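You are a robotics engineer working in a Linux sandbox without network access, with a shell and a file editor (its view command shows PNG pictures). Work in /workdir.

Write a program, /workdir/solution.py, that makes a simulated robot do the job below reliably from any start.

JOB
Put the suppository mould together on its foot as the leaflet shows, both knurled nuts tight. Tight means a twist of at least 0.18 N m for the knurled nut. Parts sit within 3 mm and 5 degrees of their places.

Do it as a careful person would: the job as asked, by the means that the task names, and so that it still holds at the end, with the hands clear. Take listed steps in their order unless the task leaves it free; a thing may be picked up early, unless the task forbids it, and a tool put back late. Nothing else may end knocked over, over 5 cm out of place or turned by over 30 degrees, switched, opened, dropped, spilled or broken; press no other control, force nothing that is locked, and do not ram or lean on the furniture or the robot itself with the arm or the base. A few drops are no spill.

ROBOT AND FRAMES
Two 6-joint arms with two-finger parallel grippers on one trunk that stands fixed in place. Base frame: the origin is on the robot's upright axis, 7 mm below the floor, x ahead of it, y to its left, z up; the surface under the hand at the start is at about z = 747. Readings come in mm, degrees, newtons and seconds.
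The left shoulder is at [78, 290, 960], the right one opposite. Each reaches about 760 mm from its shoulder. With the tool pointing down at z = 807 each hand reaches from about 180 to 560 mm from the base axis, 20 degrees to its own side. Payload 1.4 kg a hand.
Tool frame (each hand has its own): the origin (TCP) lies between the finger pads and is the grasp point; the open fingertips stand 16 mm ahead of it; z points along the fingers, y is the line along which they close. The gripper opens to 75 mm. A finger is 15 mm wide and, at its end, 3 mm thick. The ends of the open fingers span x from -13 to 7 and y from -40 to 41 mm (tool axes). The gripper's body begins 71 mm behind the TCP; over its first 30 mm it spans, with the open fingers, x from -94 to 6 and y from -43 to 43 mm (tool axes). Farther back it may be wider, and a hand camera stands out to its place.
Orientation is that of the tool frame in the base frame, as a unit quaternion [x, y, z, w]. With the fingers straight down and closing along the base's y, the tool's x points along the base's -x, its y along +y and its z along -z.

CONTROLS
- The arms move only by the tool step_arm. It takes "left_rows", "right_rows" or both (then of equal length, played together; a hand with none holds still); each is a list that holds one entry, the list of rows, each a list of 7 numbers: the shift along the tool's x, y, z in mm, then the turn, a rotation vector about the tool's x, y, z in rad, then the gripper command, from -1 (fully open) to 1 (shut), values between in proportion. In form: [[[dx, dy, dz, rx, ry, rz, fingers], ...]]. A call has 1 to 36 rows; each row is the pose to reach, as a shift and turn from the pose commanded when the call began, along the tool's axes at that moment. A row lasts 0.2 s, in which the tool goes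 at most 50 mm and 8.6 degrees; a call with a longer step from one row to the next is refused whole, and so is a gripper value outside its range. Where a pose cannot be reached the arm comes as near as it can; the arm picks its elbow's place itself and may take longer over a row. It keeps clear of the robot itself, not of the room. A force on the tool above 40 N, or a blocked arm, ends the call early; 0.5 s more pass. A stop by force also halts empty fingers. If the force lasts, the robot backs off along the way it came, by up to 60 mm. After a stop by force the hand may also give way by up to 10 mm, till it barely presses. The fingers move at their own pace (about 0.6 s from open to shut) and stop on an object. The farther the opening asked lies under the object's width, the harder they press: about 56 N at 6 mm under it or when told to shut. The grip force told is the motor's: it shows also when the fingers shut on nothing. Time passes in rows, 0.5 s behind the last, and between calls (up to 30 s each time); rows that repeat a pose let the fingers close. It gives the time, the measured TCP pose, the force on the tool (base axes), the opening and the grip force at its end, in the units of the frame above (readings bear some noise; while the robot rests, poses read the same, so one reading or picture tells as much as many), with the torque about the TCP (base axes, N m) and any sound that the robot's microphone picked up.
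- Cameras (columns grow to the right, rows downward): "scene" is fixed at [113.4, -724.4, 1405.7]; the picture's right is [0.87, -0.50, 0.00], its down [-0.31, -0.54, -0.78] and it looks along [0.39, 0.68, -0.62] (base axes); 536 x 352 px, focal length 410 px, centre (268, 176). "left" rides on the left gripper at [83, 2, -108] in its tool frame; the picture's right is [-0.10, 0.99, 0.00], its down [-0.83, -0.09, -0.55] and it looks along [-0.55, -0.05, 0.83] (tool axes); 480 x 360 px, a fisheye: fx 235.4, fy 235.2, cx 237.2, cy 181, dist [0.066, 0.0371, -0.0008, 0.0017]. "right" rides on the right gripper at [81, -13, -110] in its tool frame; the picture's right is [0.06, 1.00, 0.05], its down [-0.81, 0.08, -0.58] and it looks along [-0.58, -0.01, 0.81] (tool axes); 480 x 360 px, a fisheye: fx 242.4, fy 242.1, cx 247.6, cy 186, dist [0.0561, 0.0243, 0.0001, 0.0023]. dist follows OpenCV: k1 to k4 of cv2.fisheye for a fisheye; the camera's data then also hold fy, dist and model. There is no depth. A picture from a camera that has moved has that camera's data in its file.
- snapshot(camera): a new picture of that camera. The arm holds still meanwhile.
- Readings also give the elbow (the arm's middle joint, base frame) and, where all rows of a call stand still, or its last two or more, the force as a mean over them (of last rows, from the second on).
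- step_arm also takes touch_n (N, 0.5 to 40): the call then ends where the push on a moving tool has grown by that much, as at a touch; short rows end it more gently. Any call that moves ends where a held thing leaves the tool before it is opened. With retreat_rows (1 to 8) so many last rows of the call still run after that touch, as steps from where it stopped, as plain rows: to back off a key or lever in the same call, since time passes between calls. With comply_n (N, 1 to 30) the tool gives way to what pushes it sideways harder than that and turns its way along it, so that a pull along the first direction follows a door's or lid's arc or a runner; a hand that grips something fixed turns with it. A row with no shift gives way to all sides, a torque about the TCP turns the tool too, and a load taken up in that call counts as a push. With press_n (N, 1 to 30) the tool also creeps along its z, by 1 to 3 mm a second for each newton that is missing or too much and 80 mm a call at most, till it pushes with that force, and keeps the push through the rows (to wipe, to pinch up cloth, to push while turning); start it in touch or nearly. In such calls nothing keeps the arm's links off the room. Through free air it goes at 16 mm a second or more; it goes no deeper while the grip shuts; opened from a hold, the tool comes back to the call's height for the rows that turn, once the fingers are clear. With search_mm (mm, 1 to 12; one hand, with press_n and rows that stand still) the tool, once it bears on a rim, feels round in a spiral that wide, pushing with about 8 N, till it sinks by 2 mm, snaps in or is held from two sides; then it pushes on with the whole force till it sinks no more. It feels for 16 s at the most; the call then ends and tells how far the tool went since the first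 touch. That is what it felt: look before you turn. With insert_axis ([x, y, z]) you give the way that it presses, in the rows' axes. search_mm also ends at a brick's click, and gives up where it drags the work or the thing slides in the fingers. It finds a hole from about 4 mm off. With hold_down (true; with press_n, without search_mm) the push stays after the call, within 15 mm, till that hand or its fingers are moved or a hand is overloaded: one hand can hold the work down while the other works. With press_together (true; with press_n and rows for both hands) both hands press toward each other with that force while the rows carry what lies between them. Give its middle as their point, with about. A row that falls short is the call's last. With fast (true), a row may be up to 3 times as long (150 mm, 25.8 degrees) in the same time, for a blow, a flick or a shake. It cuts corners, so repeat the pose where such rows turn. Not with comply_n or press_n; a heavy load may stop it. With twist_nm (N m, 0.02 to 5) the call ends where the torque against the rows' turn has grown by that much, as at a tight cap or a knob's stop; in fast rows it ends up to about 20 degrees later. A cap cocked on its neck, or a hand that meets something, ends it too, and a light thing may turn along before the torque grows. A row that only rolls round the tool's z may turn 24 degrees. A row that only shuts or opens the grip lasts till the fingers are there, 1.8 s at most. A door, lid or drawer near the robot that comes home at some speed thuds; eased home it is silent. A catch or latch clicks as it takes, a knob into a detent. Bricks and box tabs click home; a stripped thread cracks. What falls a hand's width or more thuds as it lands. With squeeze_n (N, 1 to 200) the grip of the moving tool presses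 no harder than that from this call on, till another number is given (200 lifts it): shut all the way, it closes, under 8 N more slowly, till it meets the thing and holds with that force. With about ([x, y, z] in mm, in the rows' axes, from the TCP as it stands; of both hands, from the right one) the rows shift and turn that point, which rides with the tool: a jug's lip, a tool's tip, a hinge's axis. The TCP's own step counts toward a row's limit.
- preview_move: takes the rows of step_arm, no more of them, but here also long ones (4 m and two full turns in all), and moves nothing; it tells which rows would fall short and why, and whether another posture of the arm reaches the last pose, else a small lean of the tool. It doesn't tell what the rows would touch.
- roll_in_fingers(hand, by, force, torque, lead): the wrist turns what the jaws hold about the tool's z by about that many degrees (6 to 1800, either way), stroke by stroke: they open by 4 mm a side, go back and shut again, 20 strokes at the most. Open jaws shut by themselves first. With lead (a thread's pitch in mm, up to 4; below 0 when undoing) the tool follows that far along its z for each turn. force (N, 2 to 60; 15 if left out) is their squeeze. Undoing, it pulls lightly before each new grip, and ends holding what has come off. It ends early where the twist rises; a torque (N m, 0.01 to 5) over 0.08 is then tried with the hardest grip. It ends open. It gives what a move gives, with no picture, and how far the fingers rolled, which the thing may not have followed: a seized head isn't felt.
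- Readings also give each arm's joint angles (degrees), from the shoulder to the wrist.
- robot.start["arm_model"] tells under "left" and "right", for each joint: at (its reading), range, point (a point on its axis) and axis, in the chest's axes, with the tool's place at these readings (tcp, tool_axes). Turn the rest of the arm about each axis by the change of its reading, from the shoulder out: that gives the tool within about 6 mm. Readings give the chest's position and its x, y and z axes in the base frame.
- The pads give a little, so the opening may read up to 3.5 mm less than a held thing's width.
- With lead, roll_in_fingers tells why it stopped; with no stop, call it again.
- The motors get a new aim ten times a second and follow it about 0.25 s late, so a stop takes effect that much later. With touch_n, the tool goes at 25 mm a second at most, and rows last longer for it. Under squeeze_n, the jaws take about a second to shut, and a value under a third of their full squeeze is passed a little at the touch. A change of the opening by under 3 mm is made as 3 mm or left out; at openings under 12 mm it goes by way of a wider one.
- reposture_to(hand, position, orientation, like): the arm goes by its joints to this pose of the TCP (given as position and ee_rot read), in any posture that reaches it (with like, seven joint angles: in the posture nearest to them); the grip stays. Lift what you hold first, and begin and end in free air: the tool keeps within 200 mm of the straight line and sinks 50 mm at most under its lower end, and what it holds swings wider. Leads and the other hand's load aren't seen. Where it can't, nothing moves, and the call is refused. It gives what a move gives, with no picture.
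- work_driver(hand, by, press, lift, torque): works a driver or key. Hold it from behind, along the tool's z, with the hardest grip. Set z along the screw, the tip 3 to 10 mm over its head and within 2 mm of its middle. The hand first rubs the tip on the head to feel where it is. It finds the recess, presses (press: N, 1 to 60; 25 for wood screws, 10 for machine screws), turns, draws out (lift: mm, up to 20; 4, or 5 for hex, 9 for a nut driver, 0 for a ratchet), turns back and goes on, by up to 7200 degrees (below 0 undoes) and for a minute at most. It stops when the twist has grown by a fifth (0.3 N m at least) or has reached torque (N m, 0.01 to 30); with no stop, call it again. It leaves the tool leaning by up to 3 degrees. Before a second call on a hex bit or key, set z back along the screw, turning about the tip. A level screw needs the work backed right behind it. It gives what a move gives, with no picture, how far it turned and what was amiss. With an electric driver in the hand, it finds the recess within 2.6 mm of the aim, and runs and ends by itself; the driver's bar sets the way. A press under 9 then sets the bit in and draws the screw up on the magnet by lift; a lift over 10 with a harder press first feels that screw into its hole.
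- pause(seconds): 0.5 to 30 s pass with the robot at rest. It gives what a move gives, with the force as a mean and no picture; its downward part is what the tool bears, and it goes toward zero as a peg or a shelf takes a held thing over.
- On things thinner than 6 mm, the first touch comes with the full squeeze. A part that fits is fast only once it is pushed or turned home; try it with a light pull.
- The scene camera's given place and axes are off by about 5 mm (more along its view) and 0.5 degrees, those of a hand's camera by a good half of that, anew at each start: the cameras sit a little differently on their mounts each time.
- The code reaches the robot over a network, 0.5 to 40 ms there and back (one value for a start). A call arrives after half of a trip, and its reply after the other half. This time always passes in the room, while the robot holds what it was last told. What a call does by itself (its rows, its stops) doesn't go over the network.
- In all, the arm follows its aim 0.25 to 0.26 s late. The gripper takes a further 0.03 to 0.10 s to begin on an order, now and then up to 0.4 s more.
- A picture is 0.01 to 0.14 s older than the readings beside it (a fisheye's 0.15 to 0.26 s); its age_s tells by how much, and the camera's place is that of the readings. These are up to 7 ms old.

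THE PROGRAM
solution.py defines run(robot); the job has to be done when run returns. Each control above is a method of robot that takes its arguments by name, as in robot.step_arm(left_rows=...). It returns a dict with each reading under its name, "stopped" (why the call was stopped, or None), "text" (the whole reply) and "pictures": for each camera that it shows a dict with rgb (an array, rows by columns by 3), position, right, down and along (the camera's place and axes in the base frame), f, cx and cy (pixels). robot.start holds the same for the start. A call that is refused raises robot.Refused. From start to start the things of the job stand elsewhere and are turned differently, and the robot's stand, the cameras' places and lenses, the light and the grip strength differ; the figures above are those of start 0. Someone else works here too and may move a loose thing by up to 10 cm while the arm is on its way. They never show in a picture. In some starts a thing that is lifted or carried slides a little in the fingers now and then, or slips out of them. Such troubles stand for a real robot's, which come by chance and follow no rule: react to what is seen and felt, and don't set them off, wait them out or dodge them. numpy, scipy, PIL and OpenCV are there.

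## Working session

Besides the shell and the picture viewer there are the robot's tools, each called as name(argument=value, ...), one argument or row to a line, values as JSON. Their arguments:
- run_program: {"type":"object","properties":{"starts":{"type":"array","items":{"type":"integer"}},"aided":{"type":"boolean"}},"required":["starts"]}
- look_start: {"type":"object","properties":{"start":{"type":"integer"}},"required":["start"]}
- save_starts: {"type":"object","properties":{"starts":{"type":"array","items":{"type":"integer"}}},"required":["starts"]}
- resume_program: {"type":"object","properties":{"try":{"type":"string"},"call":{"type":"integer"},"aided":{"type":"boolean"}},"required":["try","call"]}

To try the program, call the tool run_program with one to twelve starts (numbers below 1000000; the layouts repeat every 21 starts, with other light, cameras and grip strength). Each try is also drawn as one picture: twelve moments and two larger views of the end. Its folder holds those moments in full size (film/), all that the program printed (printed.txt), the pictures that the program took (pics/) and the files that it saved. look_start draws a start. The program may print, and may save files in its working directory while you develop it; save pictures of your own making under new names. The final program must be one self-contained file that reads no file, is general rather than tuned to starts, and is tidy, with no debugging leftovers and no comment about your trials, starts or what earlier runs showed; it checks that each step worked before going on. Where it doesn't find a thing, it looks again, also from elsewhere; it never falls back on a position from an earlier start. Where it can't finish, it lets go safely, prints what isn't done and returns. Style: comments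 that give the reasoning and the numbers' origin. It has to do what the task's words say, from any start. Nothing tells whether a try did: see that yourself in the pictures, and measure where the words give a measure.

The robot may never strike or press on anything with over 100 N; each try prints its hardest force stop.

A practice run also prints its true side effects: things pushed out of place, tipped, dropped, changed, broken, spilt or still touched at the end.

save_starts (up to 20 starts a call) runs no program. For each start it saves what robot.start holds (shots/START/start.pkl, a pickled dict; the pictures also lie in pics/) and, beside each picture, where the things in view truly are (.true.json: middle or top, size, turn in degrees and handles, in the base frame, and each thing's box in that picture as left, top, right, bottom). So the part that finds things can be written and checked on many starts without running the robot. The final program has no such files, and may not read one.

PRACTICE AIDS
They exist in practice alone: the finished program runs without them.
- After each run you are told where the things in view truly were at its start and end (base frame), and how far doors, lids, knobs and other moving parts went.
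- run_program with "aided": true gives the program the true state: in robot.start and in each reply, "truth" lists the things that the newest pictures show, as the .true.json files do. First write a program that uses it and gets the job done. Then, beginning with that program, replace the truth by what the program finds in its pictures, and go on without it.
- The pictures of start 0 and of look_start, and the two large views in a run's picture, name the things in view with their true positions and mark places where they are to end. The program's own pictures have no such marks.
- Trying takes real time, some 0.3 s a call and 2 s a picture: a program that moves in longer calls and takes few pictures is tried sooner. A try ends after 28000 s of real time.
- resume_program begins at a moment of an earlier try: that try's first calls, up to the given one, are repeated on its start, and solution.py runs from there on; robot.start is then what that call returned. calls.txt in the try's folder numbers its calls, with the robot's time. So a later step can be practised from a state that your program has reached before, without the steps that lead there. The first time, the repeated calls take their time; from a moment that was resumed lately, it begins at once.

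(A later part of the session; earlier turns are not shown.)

```bash
cd /workdir && ls && wc -l src/*.py
```

```text
ba.py
build.py
crop.py
dev.py
dry.py
ed.py
fing.py
kin.py
lay.py
lk.py
ls.py
mont.py
n.sh
off.py
pics
plot.py
runs
shots
solution.py
src
start0
t0.py
t1.py
t10.py
t11.py
t12.py
t13.py
t14.py
t2.py
t3.py
t4.py
t5.py
t6.py
t7.py
t8.py
t9.py
tab.py
tr.py
v
zoom.py
   146 src/a_geom.py
    99 src/b_shapes.py
    94 src/base0.py
    94 src/c_parts.py
    56 src/d_hand.py
    36 src/e1.py
    18 src/e2.py
    11 src/e3.py
    23 src/e4.py
   231 src/e_view.py
   307 src/f_world.py
    91 src/g_arms.py
    73 src/h_space.py
   187 src/i_mover.py
   230 src/j_grips.py
   109 src/k_handle.py
   197 src/l_job.py
    22 src/x1.py
    18 src/x2.py
    20 src/x3.py
    14 src/x4.py
    17 src/x5.py
    22 src/x6.py
    24 src/x7.py
    52 src/zdev.py
  2191 total
```

```bash
cd /workdir && cat src/a_geom.py src/b_shapes.py src/c_parts.py
```

```text
import functools
import heapq
import itertools
from types import SimpleNamespace

import cv2
import numpy as np
from scipy import ndimage
from scipy.linalg import block_diag
from scipy.spatial.transform import Rotation

# ----------------------------------------------------------------------------------------------
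# Poses (4 x 4 matrices, mm and degrees) and the arms' kinematics
# ----------------------------------------------------------------------------------------------

X, Y, Z = np.eye(3)
DOWN = np.diag([-1.0, 1.0, -1.0])       # fingers straight down, closing along the base's y
SIDE = {"left": 1.0, "right": -1.0}


def rot(vector):
    return Rotation.from_rotvec(vector).as_matrix()


def rotvec(R):
    return Rotation.from_matrix(R).as_rotvec()


def rx(deg):
    c, s = np.cos(np.radians(deg)), np.sin(np.radians(deg))
    return np.array([[1, 0, 0], [0, c, -s], [0, s, c]])


def ry(deg):
    c, s = np.cos(np.radians(deg)), np.sin(np.radians(deg))
    return np.array([[c, 0, s], [0, 1, 0], [-s, 0, c]])


def rz(deg):
    c, s = np.cos(np.radians(deg)), np.sin(np.radians(deg))
    return np.array([[c, -s, 0], [s, c, 0], [0, 0, 1]])


def pose(R=np.eye(3), p=(0, 0, 0)):
    T = np.eye(4)
    T[:3, :3], T[:3, 3] = R, p
    return T


def shift(v):
    return pose(p=v)


def inv(T):
    return pose(T[:3, :3].T, -T[:3, :3].T @ T[:3, 3])


def apply(T, points):
    return np.asarray(points, float) @ T[:3, :3].T + T[:3, 3]


def norm(v):
    return np.sqrt(np.sum(np.square(v), axis=-1))


def unit(v):
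    return v / (norm(v)[..., None] + 1e-12)


def angle(R):
    return np.degrees(np.arccos(np.clip((np.trace(R[:3, :3]) - 1) / 2, -1, 1)))


def angle_between(a, b):
    return np.degrees(np.arccos(np.clip(unit(a) @ unit(b), -1, 1)))


def heading(v):
    return np.degrees(np.arctan2(v[1], v[0]))


def wrap(deg, period=360.0):
    return (deg + period / 2) % period - period / 2


def turned_about(R, point):
    """The motion that turns by R about a fixed point."""
    return pose(R, point - R @ point)


def nudged(T, d):
    """T shifted by d[:3] and turned about its own origin by the rotation vector d[3:] (outer axes)."""
    return pose(rot(d[3:]) @ T[:3, :3], T[:3, 3] + d[:3])


def gap(T, U):
    """The d for which nudged(U, d) is T."""
    return np.r_[T[:3, 3] - U[:3, 3], rotvec(T[:3, :3] @ U[:3, :3].T)]


def aligned(a, b):
    """The smallest rotation that takes direction a to direction b."""
    return rot(unit(np.cross(a, b)) * np.radians(angle_between(a, b)))


# The links as robot.start["arm_model"] gives them. The last two axes meet, which makes the
# inverse kinematics closed-form. Angles here are those of the right arm; the left one is mirrored.
SHOULDER = {hand: np.array([60.0, 300.0 * side, 960.0]) for hand, side in SIDE.items()}
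SHOULDER_OUT, UPPER_ARM, FOREARM, FOREARM_BEND, WRIST = 20.0, 264.0, 252.2, 103.76, 74.0
WRIST_TO_TCP = np.array([44.0, 0.0, 166.3])


def forward(hand, q):
    pitch = 90 - q[1] - q[2] - q[3]
    rises = np.radians([90 - q[1], FOREARM_BEND - q[1] - q[2], pitch])
    links = np.array([UPPER_ARM, FOREARM, WRIST])
    wrist = SHOULDER[hand] + rz(q[0]) @ [SHOULDER_OUT + links @ np.cos(rises), 0, links @ np.sin(rises)]
    R = rz(q[0]) @ ry(-90 - pitch) @ DOWN @ rx(q[4] - 90) @ rz(q[5])
    return pose(R, wrist + R @ WRIST_TO_TCP)


def joints(hand, T):
    """The six joint angles for a tool pose, elbow up; None beyond the arm's length."""
    wrist = T[:3, 3] - T[:3, :3] @ WRIST_TO_TCP - SHOULDER[hand]
    swing = heading(wrist)
    x, _, z = (rz(-swing) @ T[:3, :3]).T
    pitch = np.arctan2(z[0], -z[2]) - np.pi / 2
    c, s = np.cos(pitch), np.sin(pitch)
    roll = np.arctan2(x[1] * (c * z[0] + s * z[2]) - z[1] * (c * x[0] + s * x[2]), s * x[0] - c * x[2])
    out, up = np.hypot(wrist[0], wrist[1]) - SHOULDER_OUT - WRIST * c, wrist[2] - WRIST * s
    span = np.hypot(out, up)
    cosine = (UPPER_ARM ** 2 + span ** 2 - FOREARM ** 2) / (2 * UPPER_ARM * span)
    if abs(cosine) > 1:
        return None
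    rise = np.arctan2(up, out) + np.arccos(cosine)
    fall = np.arctan2(up - UPPER_ARM * np.sin(rise), out - UPPER_ARM * np.cos(rise))
    rise, fall, pitch, roll, side = np.degrees([rise, fall, pitch, roll, np.arcsin(min(max(z[1], -1), 1))])
    return np.array([swing, 90 - rise, FOREARM_BEND - 90 + rise - fall, 90 - FOREARM_BEND + fall - pitch,
                     90 - side, roll])


def reading(reply, hand):
    """The tool's pose as the motors tell it."""
    return pose(Rotation.from_quat(reply[hand + "_ee_rot"]).as_matrix(), reply[hand + "_position"])


# ----------------------------------------------------------------------------------------------
# Shapes: solids that hide and obstruct, and the edges that a camera sees of them
# ----------------------------------------------------------------------------------------------

class Shape:
    """A thing as boxes and upright cylinders. Every edge sample has a point, a direction, the normals
    of the two faces that meet there, and a weight each as an outline and as a crease."""

    def __init__(self):
        self.boxes, self.cylinders, self.cones = [], [], []
        self.samples = np.zeros((0, 14))

    def edge(self, points, along, n1, n2, outline, crease):
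        columns = [np.broadcast_to(np.asarray(v, float), points.shape) for v in (points, along, n1, n2)]
        if outline or crease:
            self.samples = np.vstack([self.samples, np.hstack(columns + [np.tile([outline, crease], (len(points), 1))])])
        return self

    def line(self, a, b, n1, n2, outline=1.0, crease=1.0, step=3.0):
        a, b = np.array(a, float), np.array(b, float)
        n = max(2, int(norm(b - a) / step))
        return self.edge(a + np.outer((np.arange(n) + .5) / n, b - a), unit(b - a), n1, n2, outline, crease)

    def rectangle(self, hx, hy, z, face, outline=1.0, crease=1.0, wall=1.0):
        for s in (-1, 1):
            self.line((-hx, s * hy, z), (hx, s * hy, z), face * Z, wall * s * Y, outline, crease)
            self.line((s * hx, -hy, z), (s * hx, hy, z), face * Z, wall * s * X, outline, crease, step=2.0)
        return self

    def circle(self, x, y, z, r, face, outline=1.0, crease=1.0, wall=1.0, n=16):
        a = np.arange(n) * 2 * np.pi / n
        out = np.c_[np.cos(a), np.sin(a), 0 * a]
        return self.edge([x, y, z] + r * out, np.cross(Z, out), face * Z, wall * out, outline, crease)

    def box(self, hx, hy, z0, z1, top=(1.0, 1.0), bottom=(1.0, 0.0), upright=1.0):
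        self.boxes.append((hx, hy, z0, z1))
        for sx, sy in itertools.product((-1, 1), repeat=2):
            self.line((sx * hx, sy * hy, z0), (sx * hx, sy * hy, z1), sx * X, sy * Y, upright, 0.0)
        return self.rectangle(hx, hy, z1, 1, *top).rectangle(hx, hy, z0, -1, *bottom)

    def cylinder(self, x, z0, z1, r0, r1=None, weight=1.0):
        r1 = r0 if r1 is None else r1
        self.cylinders.append((x, z0, z1, min(r0, r1)))
        n = max(2, int((z1 - z0) / 1.5))
        for t in (np.arange(n) + .5) / n:
            self.cones.append((x, z0 + t * (z1 - z0), r0 + t * (r1 - r0), (r1 - r0) / (z1 - z0), weight))
        return self

    def hull(self):
        """Points along the solids' upper and lower rims, at most 12 mm apart."""
        points = [(x + r * np.cos(a), r * np.sin(a), z) for x, z0, z1, r in self.cylinders
                  for z in (z0, z1) for a in np.arange(8) * np.pi / 4]
        for hx, hy, z0, z1 in self.boxes:
            xs, ys = (np.linspace(-h, h, 2 + int(h / 6)) for h in (hx, hy))
            points += [(x, y, z) for x in xs for y in ys for z in (z0, z1) if abs(x) == hx or abs(y) == hy]
        return np.array(points)

    def edges(self, eye):
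        """Points, directions and weights of the edges as seen from eye; weight 0 where they face away."""
        S = self.samples
        sight = eye - S[:, :3]
        faces = (np.sum(sight * S[:, 6:9], 1) > 0).astype(int) + (np.sum(sight * S[:, 9:12], 1) > 0)
        points, along, weights = [S[:, :3]], [S[:, 3:6]], [(faces == 1) * S[:, 12] + (faces == 2) * S[:, 13]]
        if self.cones:
            x, z, r, slope, weight = np.array(self.cones).T
            towards = np.arctan2(eye[1], eye[0] - x)
            cosine = (r + slope * (eye[2] - z)) / (np.hypot(eye[0] - x, eye[1]) + 1e-9)
            for s in (-1, 1):
                a = towards + s * np.arccos(np.clip(cosine, -1, 1))
                out = np.c_[np.cos(a), np.sin(a), 0 * a]
                points.append(np.c_[x, 0 * x, z] + r[:, None] * out)
                along.append(unit(Z + slope[:, None] * out))
                weights.append(weight * (abs(cosine) < .9))
        return np.vstack(points), np.vstack(along), np.concatenate(weights)

    def hides(self, eye, points, grow):
        """Whether the solids, grown by so many mm, lie between eye and each point."""
        d = points - eye
        d = np.where(abs(d) < 1e-9, 1e-9, d)
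        hidden = np.zeros(len(points), bool)
        for hx, hy, z0, z1 in self.boxes:
            a, b = (np.array([-hx, -hy, z0]) - grow - eye) / d, (np.array([hx, hy, z1]) + grow - eye) / d
            hidden |= np.maximum(np.minimum(a, b).max(1), 0) < np.minimum(np.maximum(a, b).min(1), 1)
        for x, z0, z1, r in self.cylinders:
            e = eye[:2] - [x, 0]
            dd = np.sum(d[:, :2] ** 2, 1)
            mid = -(d[:, :2] @ e) / dd
            half = np.sqrt(np.maximum(mid ** 2 - (e @ e - (r + grow) ** 2) / dd, 0))
            a, b = (z0 - grow - eye[2]) / d[:, 2], (z1 + grow - eye[2]) / d[:, 2]
            enter, leave = np.maximum(mid - half, np.minimum(a, b)), np.minimum(mid + half, np.maximum(a, b))
            hidden |= np.maximum(enter, 0) < np.minimum(leave, 1)
        return hidden

    def distance(self, points):
        """How far each point lies outside the solids; negative inside."""
        beyond = [abs(points - (z0 + z1) / 2 * Z) - [hx, hy, (z1 - z0) / 2] for hx, hy, z0, z1 in self.boxes]
        beyond += [np.stack([np.hypot(points[..., 0] - x, points[..., 1]) - r, abs(points[..., 2] - (z0 + z1) / 2) - (z1 - z0) / 2], -1)
                   for x, z0, z1, r in self.cylinders]
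        return np.min([norm(np.maximum(d, 0)) + np.minimum(d.max(-1), 0) for d in beyond], 0)
# The kit at its nominal size, measured in close pictures. At a given start all of it is larger or
# smaller by one common factor, which is estimated along with the poses.
STUD_X, PIN_X = 78.0, 54.0              # the holes' distances from a plate's middle
FOOT_TOP, STUD_TOP = 16.8, 67.6
PLATES = {"tip plate": 14.0, "barrel plate": 18.0, "pouring frame": 10.0}   # thickness, in the leaflet's order
STACK_TOP = FOOT_TOP + sum(PLATES.values())
PIN_SHAFT, PIN_LENGTH = 38.0, 51.5
NUT_HUB, NUT_HEIGHT = 16.8, 29.0
LID_PLUG, LID_HEIGHT = 6.0, 26.0
# In newtons, from how far the arm sags under them.
WEIGHTS = {"tip plate": 2.9, "barrel plate": 3.0, "pouring frame": 1.6, "nut": .8, "guide pin": .3, "lid": .2}


def resting(shape, R):
    """The pose in which a shape, turned by R, stands on the plane z = 0."""
    return pose(R, -Z * (shape.hull() @ R[2]).min())


class Kind:
    """A sort of part: its shape, points of known colour, and the ways in which it can lie (the usual one first)."""

    def __init__(self, name, shape, probes, ways, count=1):
        self.name, self.shape, self.count = name, shape, count
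        self.probes = {colour: np.array(list(points), float) for colour, points in probes.items()}
        self.ways = [way if way.shape == (4, 4) else resting(shape, way) for way in ways]
        self.hull = shape.hull()
        self.middle = (self.hull.min(0) + self.hull.max(0)) / 2 * Z
        self.round, self.radius = not shape.boxes, norm(self.hull).max()

    def way(self, T):
        """The number of the way of lying that is nearest to the pose T."""
        return int(np.argmax([-abs(way[2, 2] - T[2, 2]) if self.round else way[2, :3] @ T[2, :3] for way in self.ways]))

    def period(self, way):
        """After what turn about the vertical it looks the same again when it lies that way."""
        if self.round:
            return 1 if abs(way[2, 2]) > .9 else 360
        return 180


def plate_kind(name, colour, sides):
    """sides: how well the lower edges show; the polished walls mirror the mat."""
    top = PLATES[name]
    shape = Shape().box(92, 21.95, 0, top, bottom=(sides, 0.0), upright=sides)
    for s in (-1, 1):
        shape.circle(s * STUD_X, 0, top, 4.5, 1, wall=-1).circle(s * PIN_X, 0, top, 4.3, 1, wall=-1)
    if name == "pouring frame":
        shape.rectangle(42.25, 15.25, top, 1, wall=-1)
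    return Kind(name, shape, {colour: itertools.product((-85, -45, 0, 45, 85), (-18, 18), [top])}, [np.eye(3)])


def foot_kind():
    shape = Shape().box(109.5, 42.1, 3.3, FOOT_TOP - .3, top=(1.0, 0.0))
    for x in (-STUD_X, STUD_X):
        shape.cylinder(x, FOOT_TOP, 56, 3.95, weight=.5).cylinder(x, 56, 66, 3.9)
        shape.circle(x, 0, STUD_TOP, 2.8, 1, crease=.5, n=12)
    return Kind("foot", shape, {"dark": itertools.product((-100, -40, 40, 100), (-33, 0, 33), [12])}, [np.eye(4)])


def pin_kind():
    """The origin is at the tip, z runs to the head."""
    shape = Shape().cylinder(0, PIN_SHAFT, PIN_LENGTH, 7.85).cylinder(0, 5.5, PIN_SHAFT, 3.75, weight=.4)
    shape.cylinder(0, 0, 5.5, 1.9, 3.75, weight=.4).circle(0, 0, 0, 1.9, -1, .5, 0.0, n=8)
    shape.circle(0, 0, PIN_LENGTH, 7.6, 1, crease=0.0, n=24).circle(0, 0, PIN_SHAFT, 7.7, -1, crease=0.0, n=24)
    probes = {"dark": [(3, 0, 42), (-3, 0, 47), (0, 4, 45), (0, -4, 45)], "metal": [(0, 0, z) for z in (8, 15, 22)]}
    return Kind("guide pin", shape, probes, [pose(ry(83.2), 3.4 * Z), ry(180)], count=2)


def nut_kind():
    shape = Shape().cylinder(0, 0, NUT_HUB, 8.55, weight=.6).cylinder(0, NUT_HUB, NUT_HEIGHT - 1, 14.15, weight=.6)
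    shape.circle(0, 0, NUT_HEIGHT, 13.0, 1, n=32).circle(0, 0, NUT_HEIGHT, 4.3, 1, wall=-1)
    shape.circle(0, 0, NUT_HUB, 14.1, -1, .6, 0.0, n=32).circle(0, 0, 0, 8.55, -1, .6, 0.0).circle(0, 0, 0, 4.3, -1, wall=-1)
    probes = {"brass": [rz(a) @ (r, 0, z) for r, z in ((11.5, 27), (11.5, 19), (6, 2)) for a in range(0, 360, 60)]}
    return Kind("nut", shape, probes, [np.eye(3), ry(90), ry(71.5), ry(180)], count=2)


def lid_kind():
    shape = Shape().box(43.8, 18.85, LID_PLUG, 9, top=(1.0, 1.0), bottom=(0.0, 0.0), upright=0.0)
    shape.box(15.1, 5.45, 9, LID_HEIGHT, top=(.3, 0.0), bottom=(0.0, 0.0), upright=.3)
    return Kind("lid", shape, {"light": itertools.product((-39, 0, 39), (-14, 14), [9])}, [np.eye(4)])


def block_kind():
    """The block that the pins are kept in. It is no part of the mould, only something to keep clear of."""
    shape = Shape().box(45, 22.5, 0, 34, top=(1.0, .3), bottom=(1.0, .3))
    probes = {"bare": itertools.product((-40, 40), (-18, 18), (5, 29)), "light": [(0, 0, 34), (45, 0, 17), (0, 22, 17)]}
    return Kind("pin block", shape, probes, [np.eye(3), rx(90), ry(-90)])


KINDS = {kind.name: kind for kind in (
    foot_kind(), plate_kind("tip plate", "brass", .2), plate_kind("barrel plate", "light", 0.0),
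    plate_kind("pouring frame", "blue", .3), block_kind(), lid_kind(), nut_kind(), pin_kind())}
```

```bash
cd /workdir && cat src/d_hand.py src/e_view.py
```

```text
# ----------------------------------------------------------------------------------------------
# The hand's own shape, in the tool frame
# ----------------------------------------------------------------------------------------------

# Sections of a finger from its outline in the hand cameras: z, thickness, x of the back edge.
FINGER = np.array([[15.4, 2.8, -2], [9.6, 3.73, -9.5], [1.6, 5.21, -16.8], [-8.4, 6.78, -23.2], [-18.4, 10.03, -29.8],
                   [-33.4, 16.39, -40.1], [-48.4, 22.62, -51], [-59.4, 24.25, -60]])
FINGER_FRONT, FINGERTIP = 6.6, np.array([2.6, 0.0, 15.4])
FULLY_OPEN = 75.0


def block_points(xs, ys, zs):
    """Points over the faces of a block, closer together than a stud could pass unnoticed."""
    points = np.array(list(itertools.product(*(np.linspace(a, b, 2 + int((b - a) / 12)) for a, b in (xs, ys, zs)))))
    return points[((points == points.min(0)) | (points == points.max(0))).any(1)]


HAND_BODY = [block_points((-94, 7), (-50, 50), (-100, -64)), block_points((-80, -8), (-36, 36), (-240, -100))]
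HAND_CAMERA = [block_points((62, 102), (-30, 30), (-135, -95)), block_points((-10, 70), (-15, 15), (-160, -115))]


def finger_hulls(opening):
    """Point sets whose convex hulls make up the two fingers."""
    return [np.array([(x, side * (opening / 2 + y), z) for z, thick, back in FINGER[i:i + 2]
                      for x, y in ((FINGER_FRONT, 0), (FINGER_FRONT, thick), (back, 0), (back, thick * .7))])
            for side in (-1, 1) for i in range(len(FINGER) - 1)]


@functools.cache
def finger_points(opening):
    hulls = np.array(finger_hulls(opening))
    return np.unique(np.round((hulls[:, :, None] + hulls[:, None, 1::2]).reshape(-1, 3) / 2, 1), axis=0)


class FingerOutline:
    """The fingers' edges as their own camera sees them, in the manner of a Shape."""

    def __init__(self, opening):
        self.shape = Shape()
        z, thick, back = FINGER[1:].T
        for side in (-1, 1):
            lines = [np.c_[FINGER_FRONT + 0 * z, side * (opening / 2 + thick), z]]
            if opening > 40:
                lines.append(np.c_[back, side * opening / 2 + 0 * z, z][:-2])
            for line in lines:
                for a, b in zip(line, line[1:]):
                    self.shape.line(a, b, X, X, step=2.0)
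            self.shape.edge((FINGERTIP + side * (opening / 2 + 1.2) * Y)[None], Y, X, X, 4.0, 4.0)

    def edges(self, eye):
        return self.shape.samples[:, :3], self.shape.samples[:, 3:6], self.shape.samples[:, 12]

    def hides(self, eye, points, grow):
        return np.zeros(len(points), bool)


# ----------------------------------------------------------------------------------------------
# One picture of a hand camera: colours to find parts by, edges to measure them by
# ----------------------------------------------------------------------------------------------

GAMMA = 2.2     # a blurred edge lies at the steepest step of the light itself, not of the pixel values


def ramp(value, zero, one):
    return np.clip((value - zero) / (one - zero), 0, 1)


def colour_maps(rgb):
    """How well each pixel fits each colour, from 0 to 1. Colours are taken relative to the green
    mat in the same picture, which cancels the camera's cast and exposure."""
    r, g, b = np.log(cv2.GaussianBlur(rgb, (0, 0), .7) + 8).transpose(2, 0, 1)
    red, blue = r - g, b - g
    green = (red + blue < -.2) & (red < -.05) & (blue < -.02)
    red0, blue0, g0 = [np.median(c[green]) for c in (red, blue, g)] if green.sum() > 2000 else (-.22, -.22, 4.9)
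    red, blue, bright = red - red0, blue - blue0, g - g0
    paler = (red + blue) / -(red0 + blue0)      # 0 for the mat's green, about 1 for grey
    brass = np.maximum(ramp(red - blue, .24, .36) * ramp(red, .12, .2), ramp(red - blue, .45, .6))  # olive where it mirrors the mat
    azure = ramp(blue - red, .1, .2) * ramp(blue, .12, .2)
    bare = np.maximum.reduce([ramp(paler, .35, .6), brass, azure])
    grey = bare * (1 - brass) * ramp(blue - red, .3, .2)
    return {"mat": 1 - bare, "bare": bare, "brass": brass, "blue": azure, "light": grey * ramp(bright, -.3, -.1),
            "dark": grey * ramp(bright, -.2, -.4), "metal": np.maximum(ramp(paler, .2, .45), ramp(abs(bright), .15, .35))}


def sample(image, uv):
    flat = uv.reshape(-1, 2).astype(np.float32)
    padded = np.resize(flat, (len(flat) // 1024 + 1, 1024, 2))      # cv2.remap wants a picture-shaped map
    values = cv2.remap(image, padded, None, cv2.INTER_LINEAR, borderMode=cv2.BORDER_REPLICATE)
    return values.reshape(-1, *image.shape[2:])[:len(flat)].reshape(uv.shape[:-1] + image.shape[2:])


def scaled(T, scale):
    return pose(T[:3, :3] * scale, T[:3, 3])


class Outline:
    """The visible edge samples of a shape at some pose: pixels, normals, weights, and how each pixel
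    moves with the shape's shift (mm), its turn about its origin (rad) and the scale."""

    def __init__(self, view, shape, T, scale, others):
        eye = apply(inv(T), view.eye) / scale
        local, along, weight = shape.edges(eye)
        facing = (weight > 0) & ~shape.hides(eye, local, -.3)
        local, along, weight = local[facing], along[facing], weight[facing]
        points = apply(T, local * scale)
        shown = view.shows(points, scale, others)
        self.share = weight[shown].sum() / weight.sum()
        points, along, weight = points[shown], along[shown] @ T[:3, :3].T, weight[shown]
        self.uv = view.project(points)
        per_mm = np.stack([(view.project(points + .01 * axis) - self.uv) / .01 for axis in (X, Y, Z)], -1)
        tangent = np.einsum("nij,nj->ni", per_mm, along)
        self.weight = weight * np.minimum(norm(tangent) / 1.2, 1)     # crowded samples tell the same thing
        self.expected = self.weight * np.minimum(weight, 1)           # a faint edge may be missing altogether
        self.slack = np.maximum(1, .9 * view.lens["f"] / norm(points - view.eye))   # from close by, chamfers and glints count
        self.normal = unit(tangent) @ [[0, 1], [-1, 0]]
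        lever = (points - T[:3, 3])[:, None]
        self.motion = np.dstack([per_mm, np.cross(lever, per_mm), np.sum(lever * per_mm, -1) / scale])
        self.across = np.einsum("ni,nij->nj", self.normal, self.motion)


class View:
    def __init__(self, picture, hand, state):
        self.lens, self.hand, self.state = picture, hand, state
        rgb = picture["rgb"].astype(np.float32)
        light = (rgb / 128) ** GAMMA / GAMMA
        channels = [light.mean(2), light[..., 0] - light[..., 1], .8 * (light[..., 2] - light[..., 1])]
        self.image = cv2.GaussianBlur(np.dstack(channels), (0, 0), .6)
        self.colours = {name: values.astype(np.float32) for name, values in colour_maps(rgb).items()}
        self.clear = np.pad(np.ones(np.array(rgb.shape[:2]) - 6, np.float32), 3)
        self.camera = np.eye(4)

    @property
    def eye(self):
        return self.camera[:3, 3]

    def project(self, points):
        x, y, z = np.moveaxis((points - self.eye) @ self.camera[:3, :3], -1, 0)
        r = np.sqrt(x * x + y * y) + 1e-9
        theta, k, lens = np.arctan2(r, z), self.lens["dist"], self.lens
        t = theta * theta
        d = theta * (1 + t * (k[0] + t * (k[1] + t * (k[2] + t * k[3])))) / r
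        return np.stack([lens["cx"] + lens["f"] * x * d, lens["cy"] + lens["fy"] * y * d], -1)

    def cover(self, hulls, margin):
        """Leaves out the pixels of these convex point sets, and a margin of pixels round them."""
        for hull in hulls:
            hull = (hull[:, None] + hull[None]).reshape(-1, 3) / 2 if len(hull) < 10 else hull
            hull = hull[unit(hull - self.eye) @ self.camera[:3, 2] > .1]
            if len(hull):
                outline = cv2.convexHull(np.round(self.project(hull)).astype(np.int32))
                cv2.fillConvexPoly(self.clear, outline, 0)
                cv2.polylines(self.clear, [outline], True, 0, 2 * margin)

    def shows(self, points, scale=1.0, others=()):
        """Whether each point is in the picture and behind neither a hand nor one of the other (shape, pose)."""
        shown = sample(self.clear, self.project(points)) > .5
        for shape, T in others:
            back = inv(T)
            shown &= ~shape.hides(apply(back, self.eye) / scale, apply(back, points) / scale, 1.0)
        return shown

    def colour(self, name, points):
        """The colour's fit at each point, and whether the point is clear of the hands."""
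        uv = self.project(points)
        return sample(self.colours[name], uv), sample(self.clear, uv)

    def edge_maps(self):
        """For eight directions, how much of an edge facing that way is near each pixel."""
        gx, gy = (cv2.Sobel(self.image, -1, *d) / 8 for d in ((1, 0), (0, 1)))
        level = cv2.blur(self.image[..., 0], (5, 5)) * GAMMA + .03
        xx, xy, yy = (cv2.GaussianBlur(np.sum(p, 2) / level, (0, 0), .7) for p in (gx * gx, gx * gy, gy * gy))
        facing = [(xx - yy) * float(np.cos(2 * a)) + 2 * xy * float(np.sin(2 * a)) for a in np.arange(8) * np.pi / 8]
        return np.stack([cv2.GaussianBlur(ramp(np.sqrt(np.maximum(f, 0)), .015, .09), (0, 0), 1.0) for f in facing])

    def search(self, outline, spread, reach):
        """The change of pose, among those that the covariance spread allows and that move the outline
        by at most reach pixels, which lays it best on the picture's edges."""
        values, vectors = np.linalg.eigh(spread)
        root = vectors * np.sqrt(np.maximum(values, 0))
        motion = outline.motion @ root
        values, vectors = np.linalg.eigh(np.einsum("n,nij,nik->jk", outline.weight / outline.weight.sum(), motion, motion))
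        pixels = np.sqrt(np.maximum(values, 1e-9))
        step = 1.5
        if 3 * pixels.max() < 2 * step:
            return np.zeros(7)
        while np.prod(2 * (np.minimum(3 * pixels, reach) // step) + 1) > 12000:
            step *= 1.1
        counts = (np.minimum(3 * pixels, reach) // step).astype(int)
        grid = (np.indices(2 * counts + 1).reshape(7, -1).T - counts) * step / pixels
        few = slice(None, None, 1 + len(motion) // 90)
        uv = outline.uv[few] + np.tensordot(grid, motion[few] @ vectors, (1, 2))
        u, v = np.moveaxis(np.clip(uv + .5, 0, np.array(self.clear.shape[::-1]) - 1).astype(int), -1, 0)
        facing = np.round(heading(outline.normal[few].T) / 22.5).astype(int) % 8
        found = np.where(self.clear[v, u] > 0, self.edge_maps[facing, v, u], .25)
        score = found @ outline.weight[few] / outline.weight[few].sum() - .004 * np.sum(grid ** 2, 1)
        return root @ vectors @ grid[score.argmax()]

    def match(self, outline, reach):
        """For each sample: the offset along its normal to a clear edge within reach pixels, and that edge's strength."""
        offsets = np.arange(-reach - 1, reach + 1.01, .5)
        uv = outline.uv[:, None] + outline.normal[:, None] * offsets[:, None]
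        beside = .8 * outline.normal[:, None, ::-1] * [1, -1]
        lines = sample(self.image, np.stack([uv - beside, uv, uv + beside]))
        profile = lines.mean(0)
        slope = norm(profile[:, 2:] - profile[:, :-2])
        parallel = norm(lines[2] - lines[0])[:, 1:-1] < 1.1 * slope        # to within 35 degrees
        strength = parallel * slope / np.sqrt(cv2.blur(profile[..., 0], (7, 1))[:, 1:-1] * GAMMA + .03)
        a, b, c, strength, offsets = slope[:, :-2], slope[:, 1:-1], slope[:, 2:], strength[:, 1:-1], offsets[2:-2]
        strength = strength * ((b >= a) & (b > c) & (strength > .035))
        best = np.arange(len(b)), np.argmax(np.sqrt(strength) * np.exp(-(offsets / reach) ** 2), 1)
        between = np.clip(.25 * (a - c)[best] / np.minimum((a - 2 * b + c)[best], -1e-6), -.25, .25)
        return offsets[best[1]] + between, np.minimum(strength[best] / .12, 1)

    def fit(self, shape, T, scale, spread, others=(), reach=25):
        """Lays a shape's edges on the picture's, starting from T and scale, whose covariance is spread.
        None if too little of it is in sight."""
        outline = Outline(self, shape, T, scale, others)
        if outline.weight.sum() < 6:
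            return None
        change = self.search(outline, spread, reach)
        for window in (4, 3, 3, 2, 2):
            outline = Outline(self, shape, nudged(T, change[:6]), scale + change[6], others)
            if outline.weight.sum() < 6:
                return None
            offset, strength = self.match(outline, window + round(outline.slack.mean() - 1))
            weight = outline.weight * strength / (1 + (4 * offset / window / outline.slack) ** 2) ** 2 / outline.slack
            weight = weight / .3 ** 2 / (2 + weight.sum() / 60)    # the samples share part of their error
            information = outline.across.T @ (outline.across * weight[:, None])
            pull = outline.across.T @ (weight * offset) + information @ change
            change = spread @ np.linalg.solve(np.eye(7) + information @ spread, pull)
        support = np.average((strength > 0) * ramp(abs(offset) / outline.slack, 1.2, .6), weights=outline.expected)
        return SimpleNamespace(T=nudged(T, change[:6]), scale=scale + change[6], information=information, pull=pull,
                               support=support, share=outline.share, size=outline.weight.sum(),
                               surprise=np.sqrt(max(change @ (pull - information @ change), 0)))

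    def likeness(self, kind, T, scale, others=()):
        """How well the colours at a pose are those of that kind of part."""
        fits = []
        for name, points in kind.probes.items():
            points = apply(T, points * scale)
            fits += list(self.colour(name, points)[0][self.shows(points, scale, others)])
        return np.mean(fits) if fits else 1.0

    def candidates(self, kind, way, spots, scale):
        """The poses, with the part's middle at one of the spots on the table and lying that way, in
        which it has its own colour and mat all round; the best first."""
        base = scaled(way, scale)
        base[:3, 3] = way[2, 3] * scale * Z - (base[:3, :3] @ kind.middle) * [1, 1, 0]
        hull = apply(base, kind.hull)
        name, first = next(iter(kind.probes.items()))
        first = apply(base, first)
        tops = spots + first[:, 2].mean() * Z
        uv, mm_per_pixel = self.project(tops), norm(tops - self.eye) / self.lens["f"]
        near = mm_per_pixel < 2.4
        for colour, within in ((name, norm(first[:, :2]).min() + 3), ("mat", np.ptp(hull, axis=0).min() + 25)):
            distance = cv2.distanceTransform((self.colours[colour] * self.clear < .5).astype(np.uint8), cv2.DIST_L2, 3)
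            near &= sample(distance, uv) * mm_per_pixel < within
        turns = np.array([rz(a) for a in np.arange(0, kind.period(way), min(480 / norm(hull[:, :2]).max(), 20))])
        spot, turn = (a.ravel() for a in np.meshgrid(np.flatnonzero(near), np.arange(len(turns))))
        score = np.zeros(len(spot))

        def placed(points):
            return spots[spot, None] + (points @ turns.transpose(0, 2, 1))[turn]

        for name, points in [(name, first[[0, -1]])] + [(n, apply(base, p)) for n, p in kind.probes.items()]:
            fits, clear = self.colour(name, placed(points))
            fits = np.mean(fits * clear + .5 * (1 - clear), 1)
            spot, turn, score = (a[fits > .55] for a in (spot, turn, score + fits / (1 + len(kind.probes))))
        # Of two points just outside the part, one on the table and one level with its top, one is
        # seen against the mat from wherever the camera looks.
        outward = np.array([rz(a)[0] for a in range(0, 360, 30)])
        half = np.ptp(hull, axis=0) / 2 + 6
        ring = half * outward / abs(outward).max(1, keepdims=True)
        low, high = (fits * clear + .5 * (1 - clear) for fits, clear in
                     (self.colour("mat", placed(ring + z * Z)) for z in (0, min(hull[:, 2].max(), 2 * first[:, 2].max()))))
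        round_it = np.maximum(low, high).mean(1)
        score = (score + round_it) * (round_it > .55)
        found = []
        alike = .8 if kind.name == "nut" and len(turns) > 1 else -2     # a nut on its side is a blob: several turns are tried
        while len(found) < (kind.count + 2) * (3 if alike > 0 else 1) and score.any():
            i = score.argmax()
            found.append(pose(turns[turn[i]], spots[spot[i]]) @ pose(way[:3, :3], base[:3, 3]))
            score[(norm(spots[spot] - spots[spot[i]]) < 25) & (turns[turn, 0] @ turns[turn[i], 0] > alike)] = 0
        return found
```

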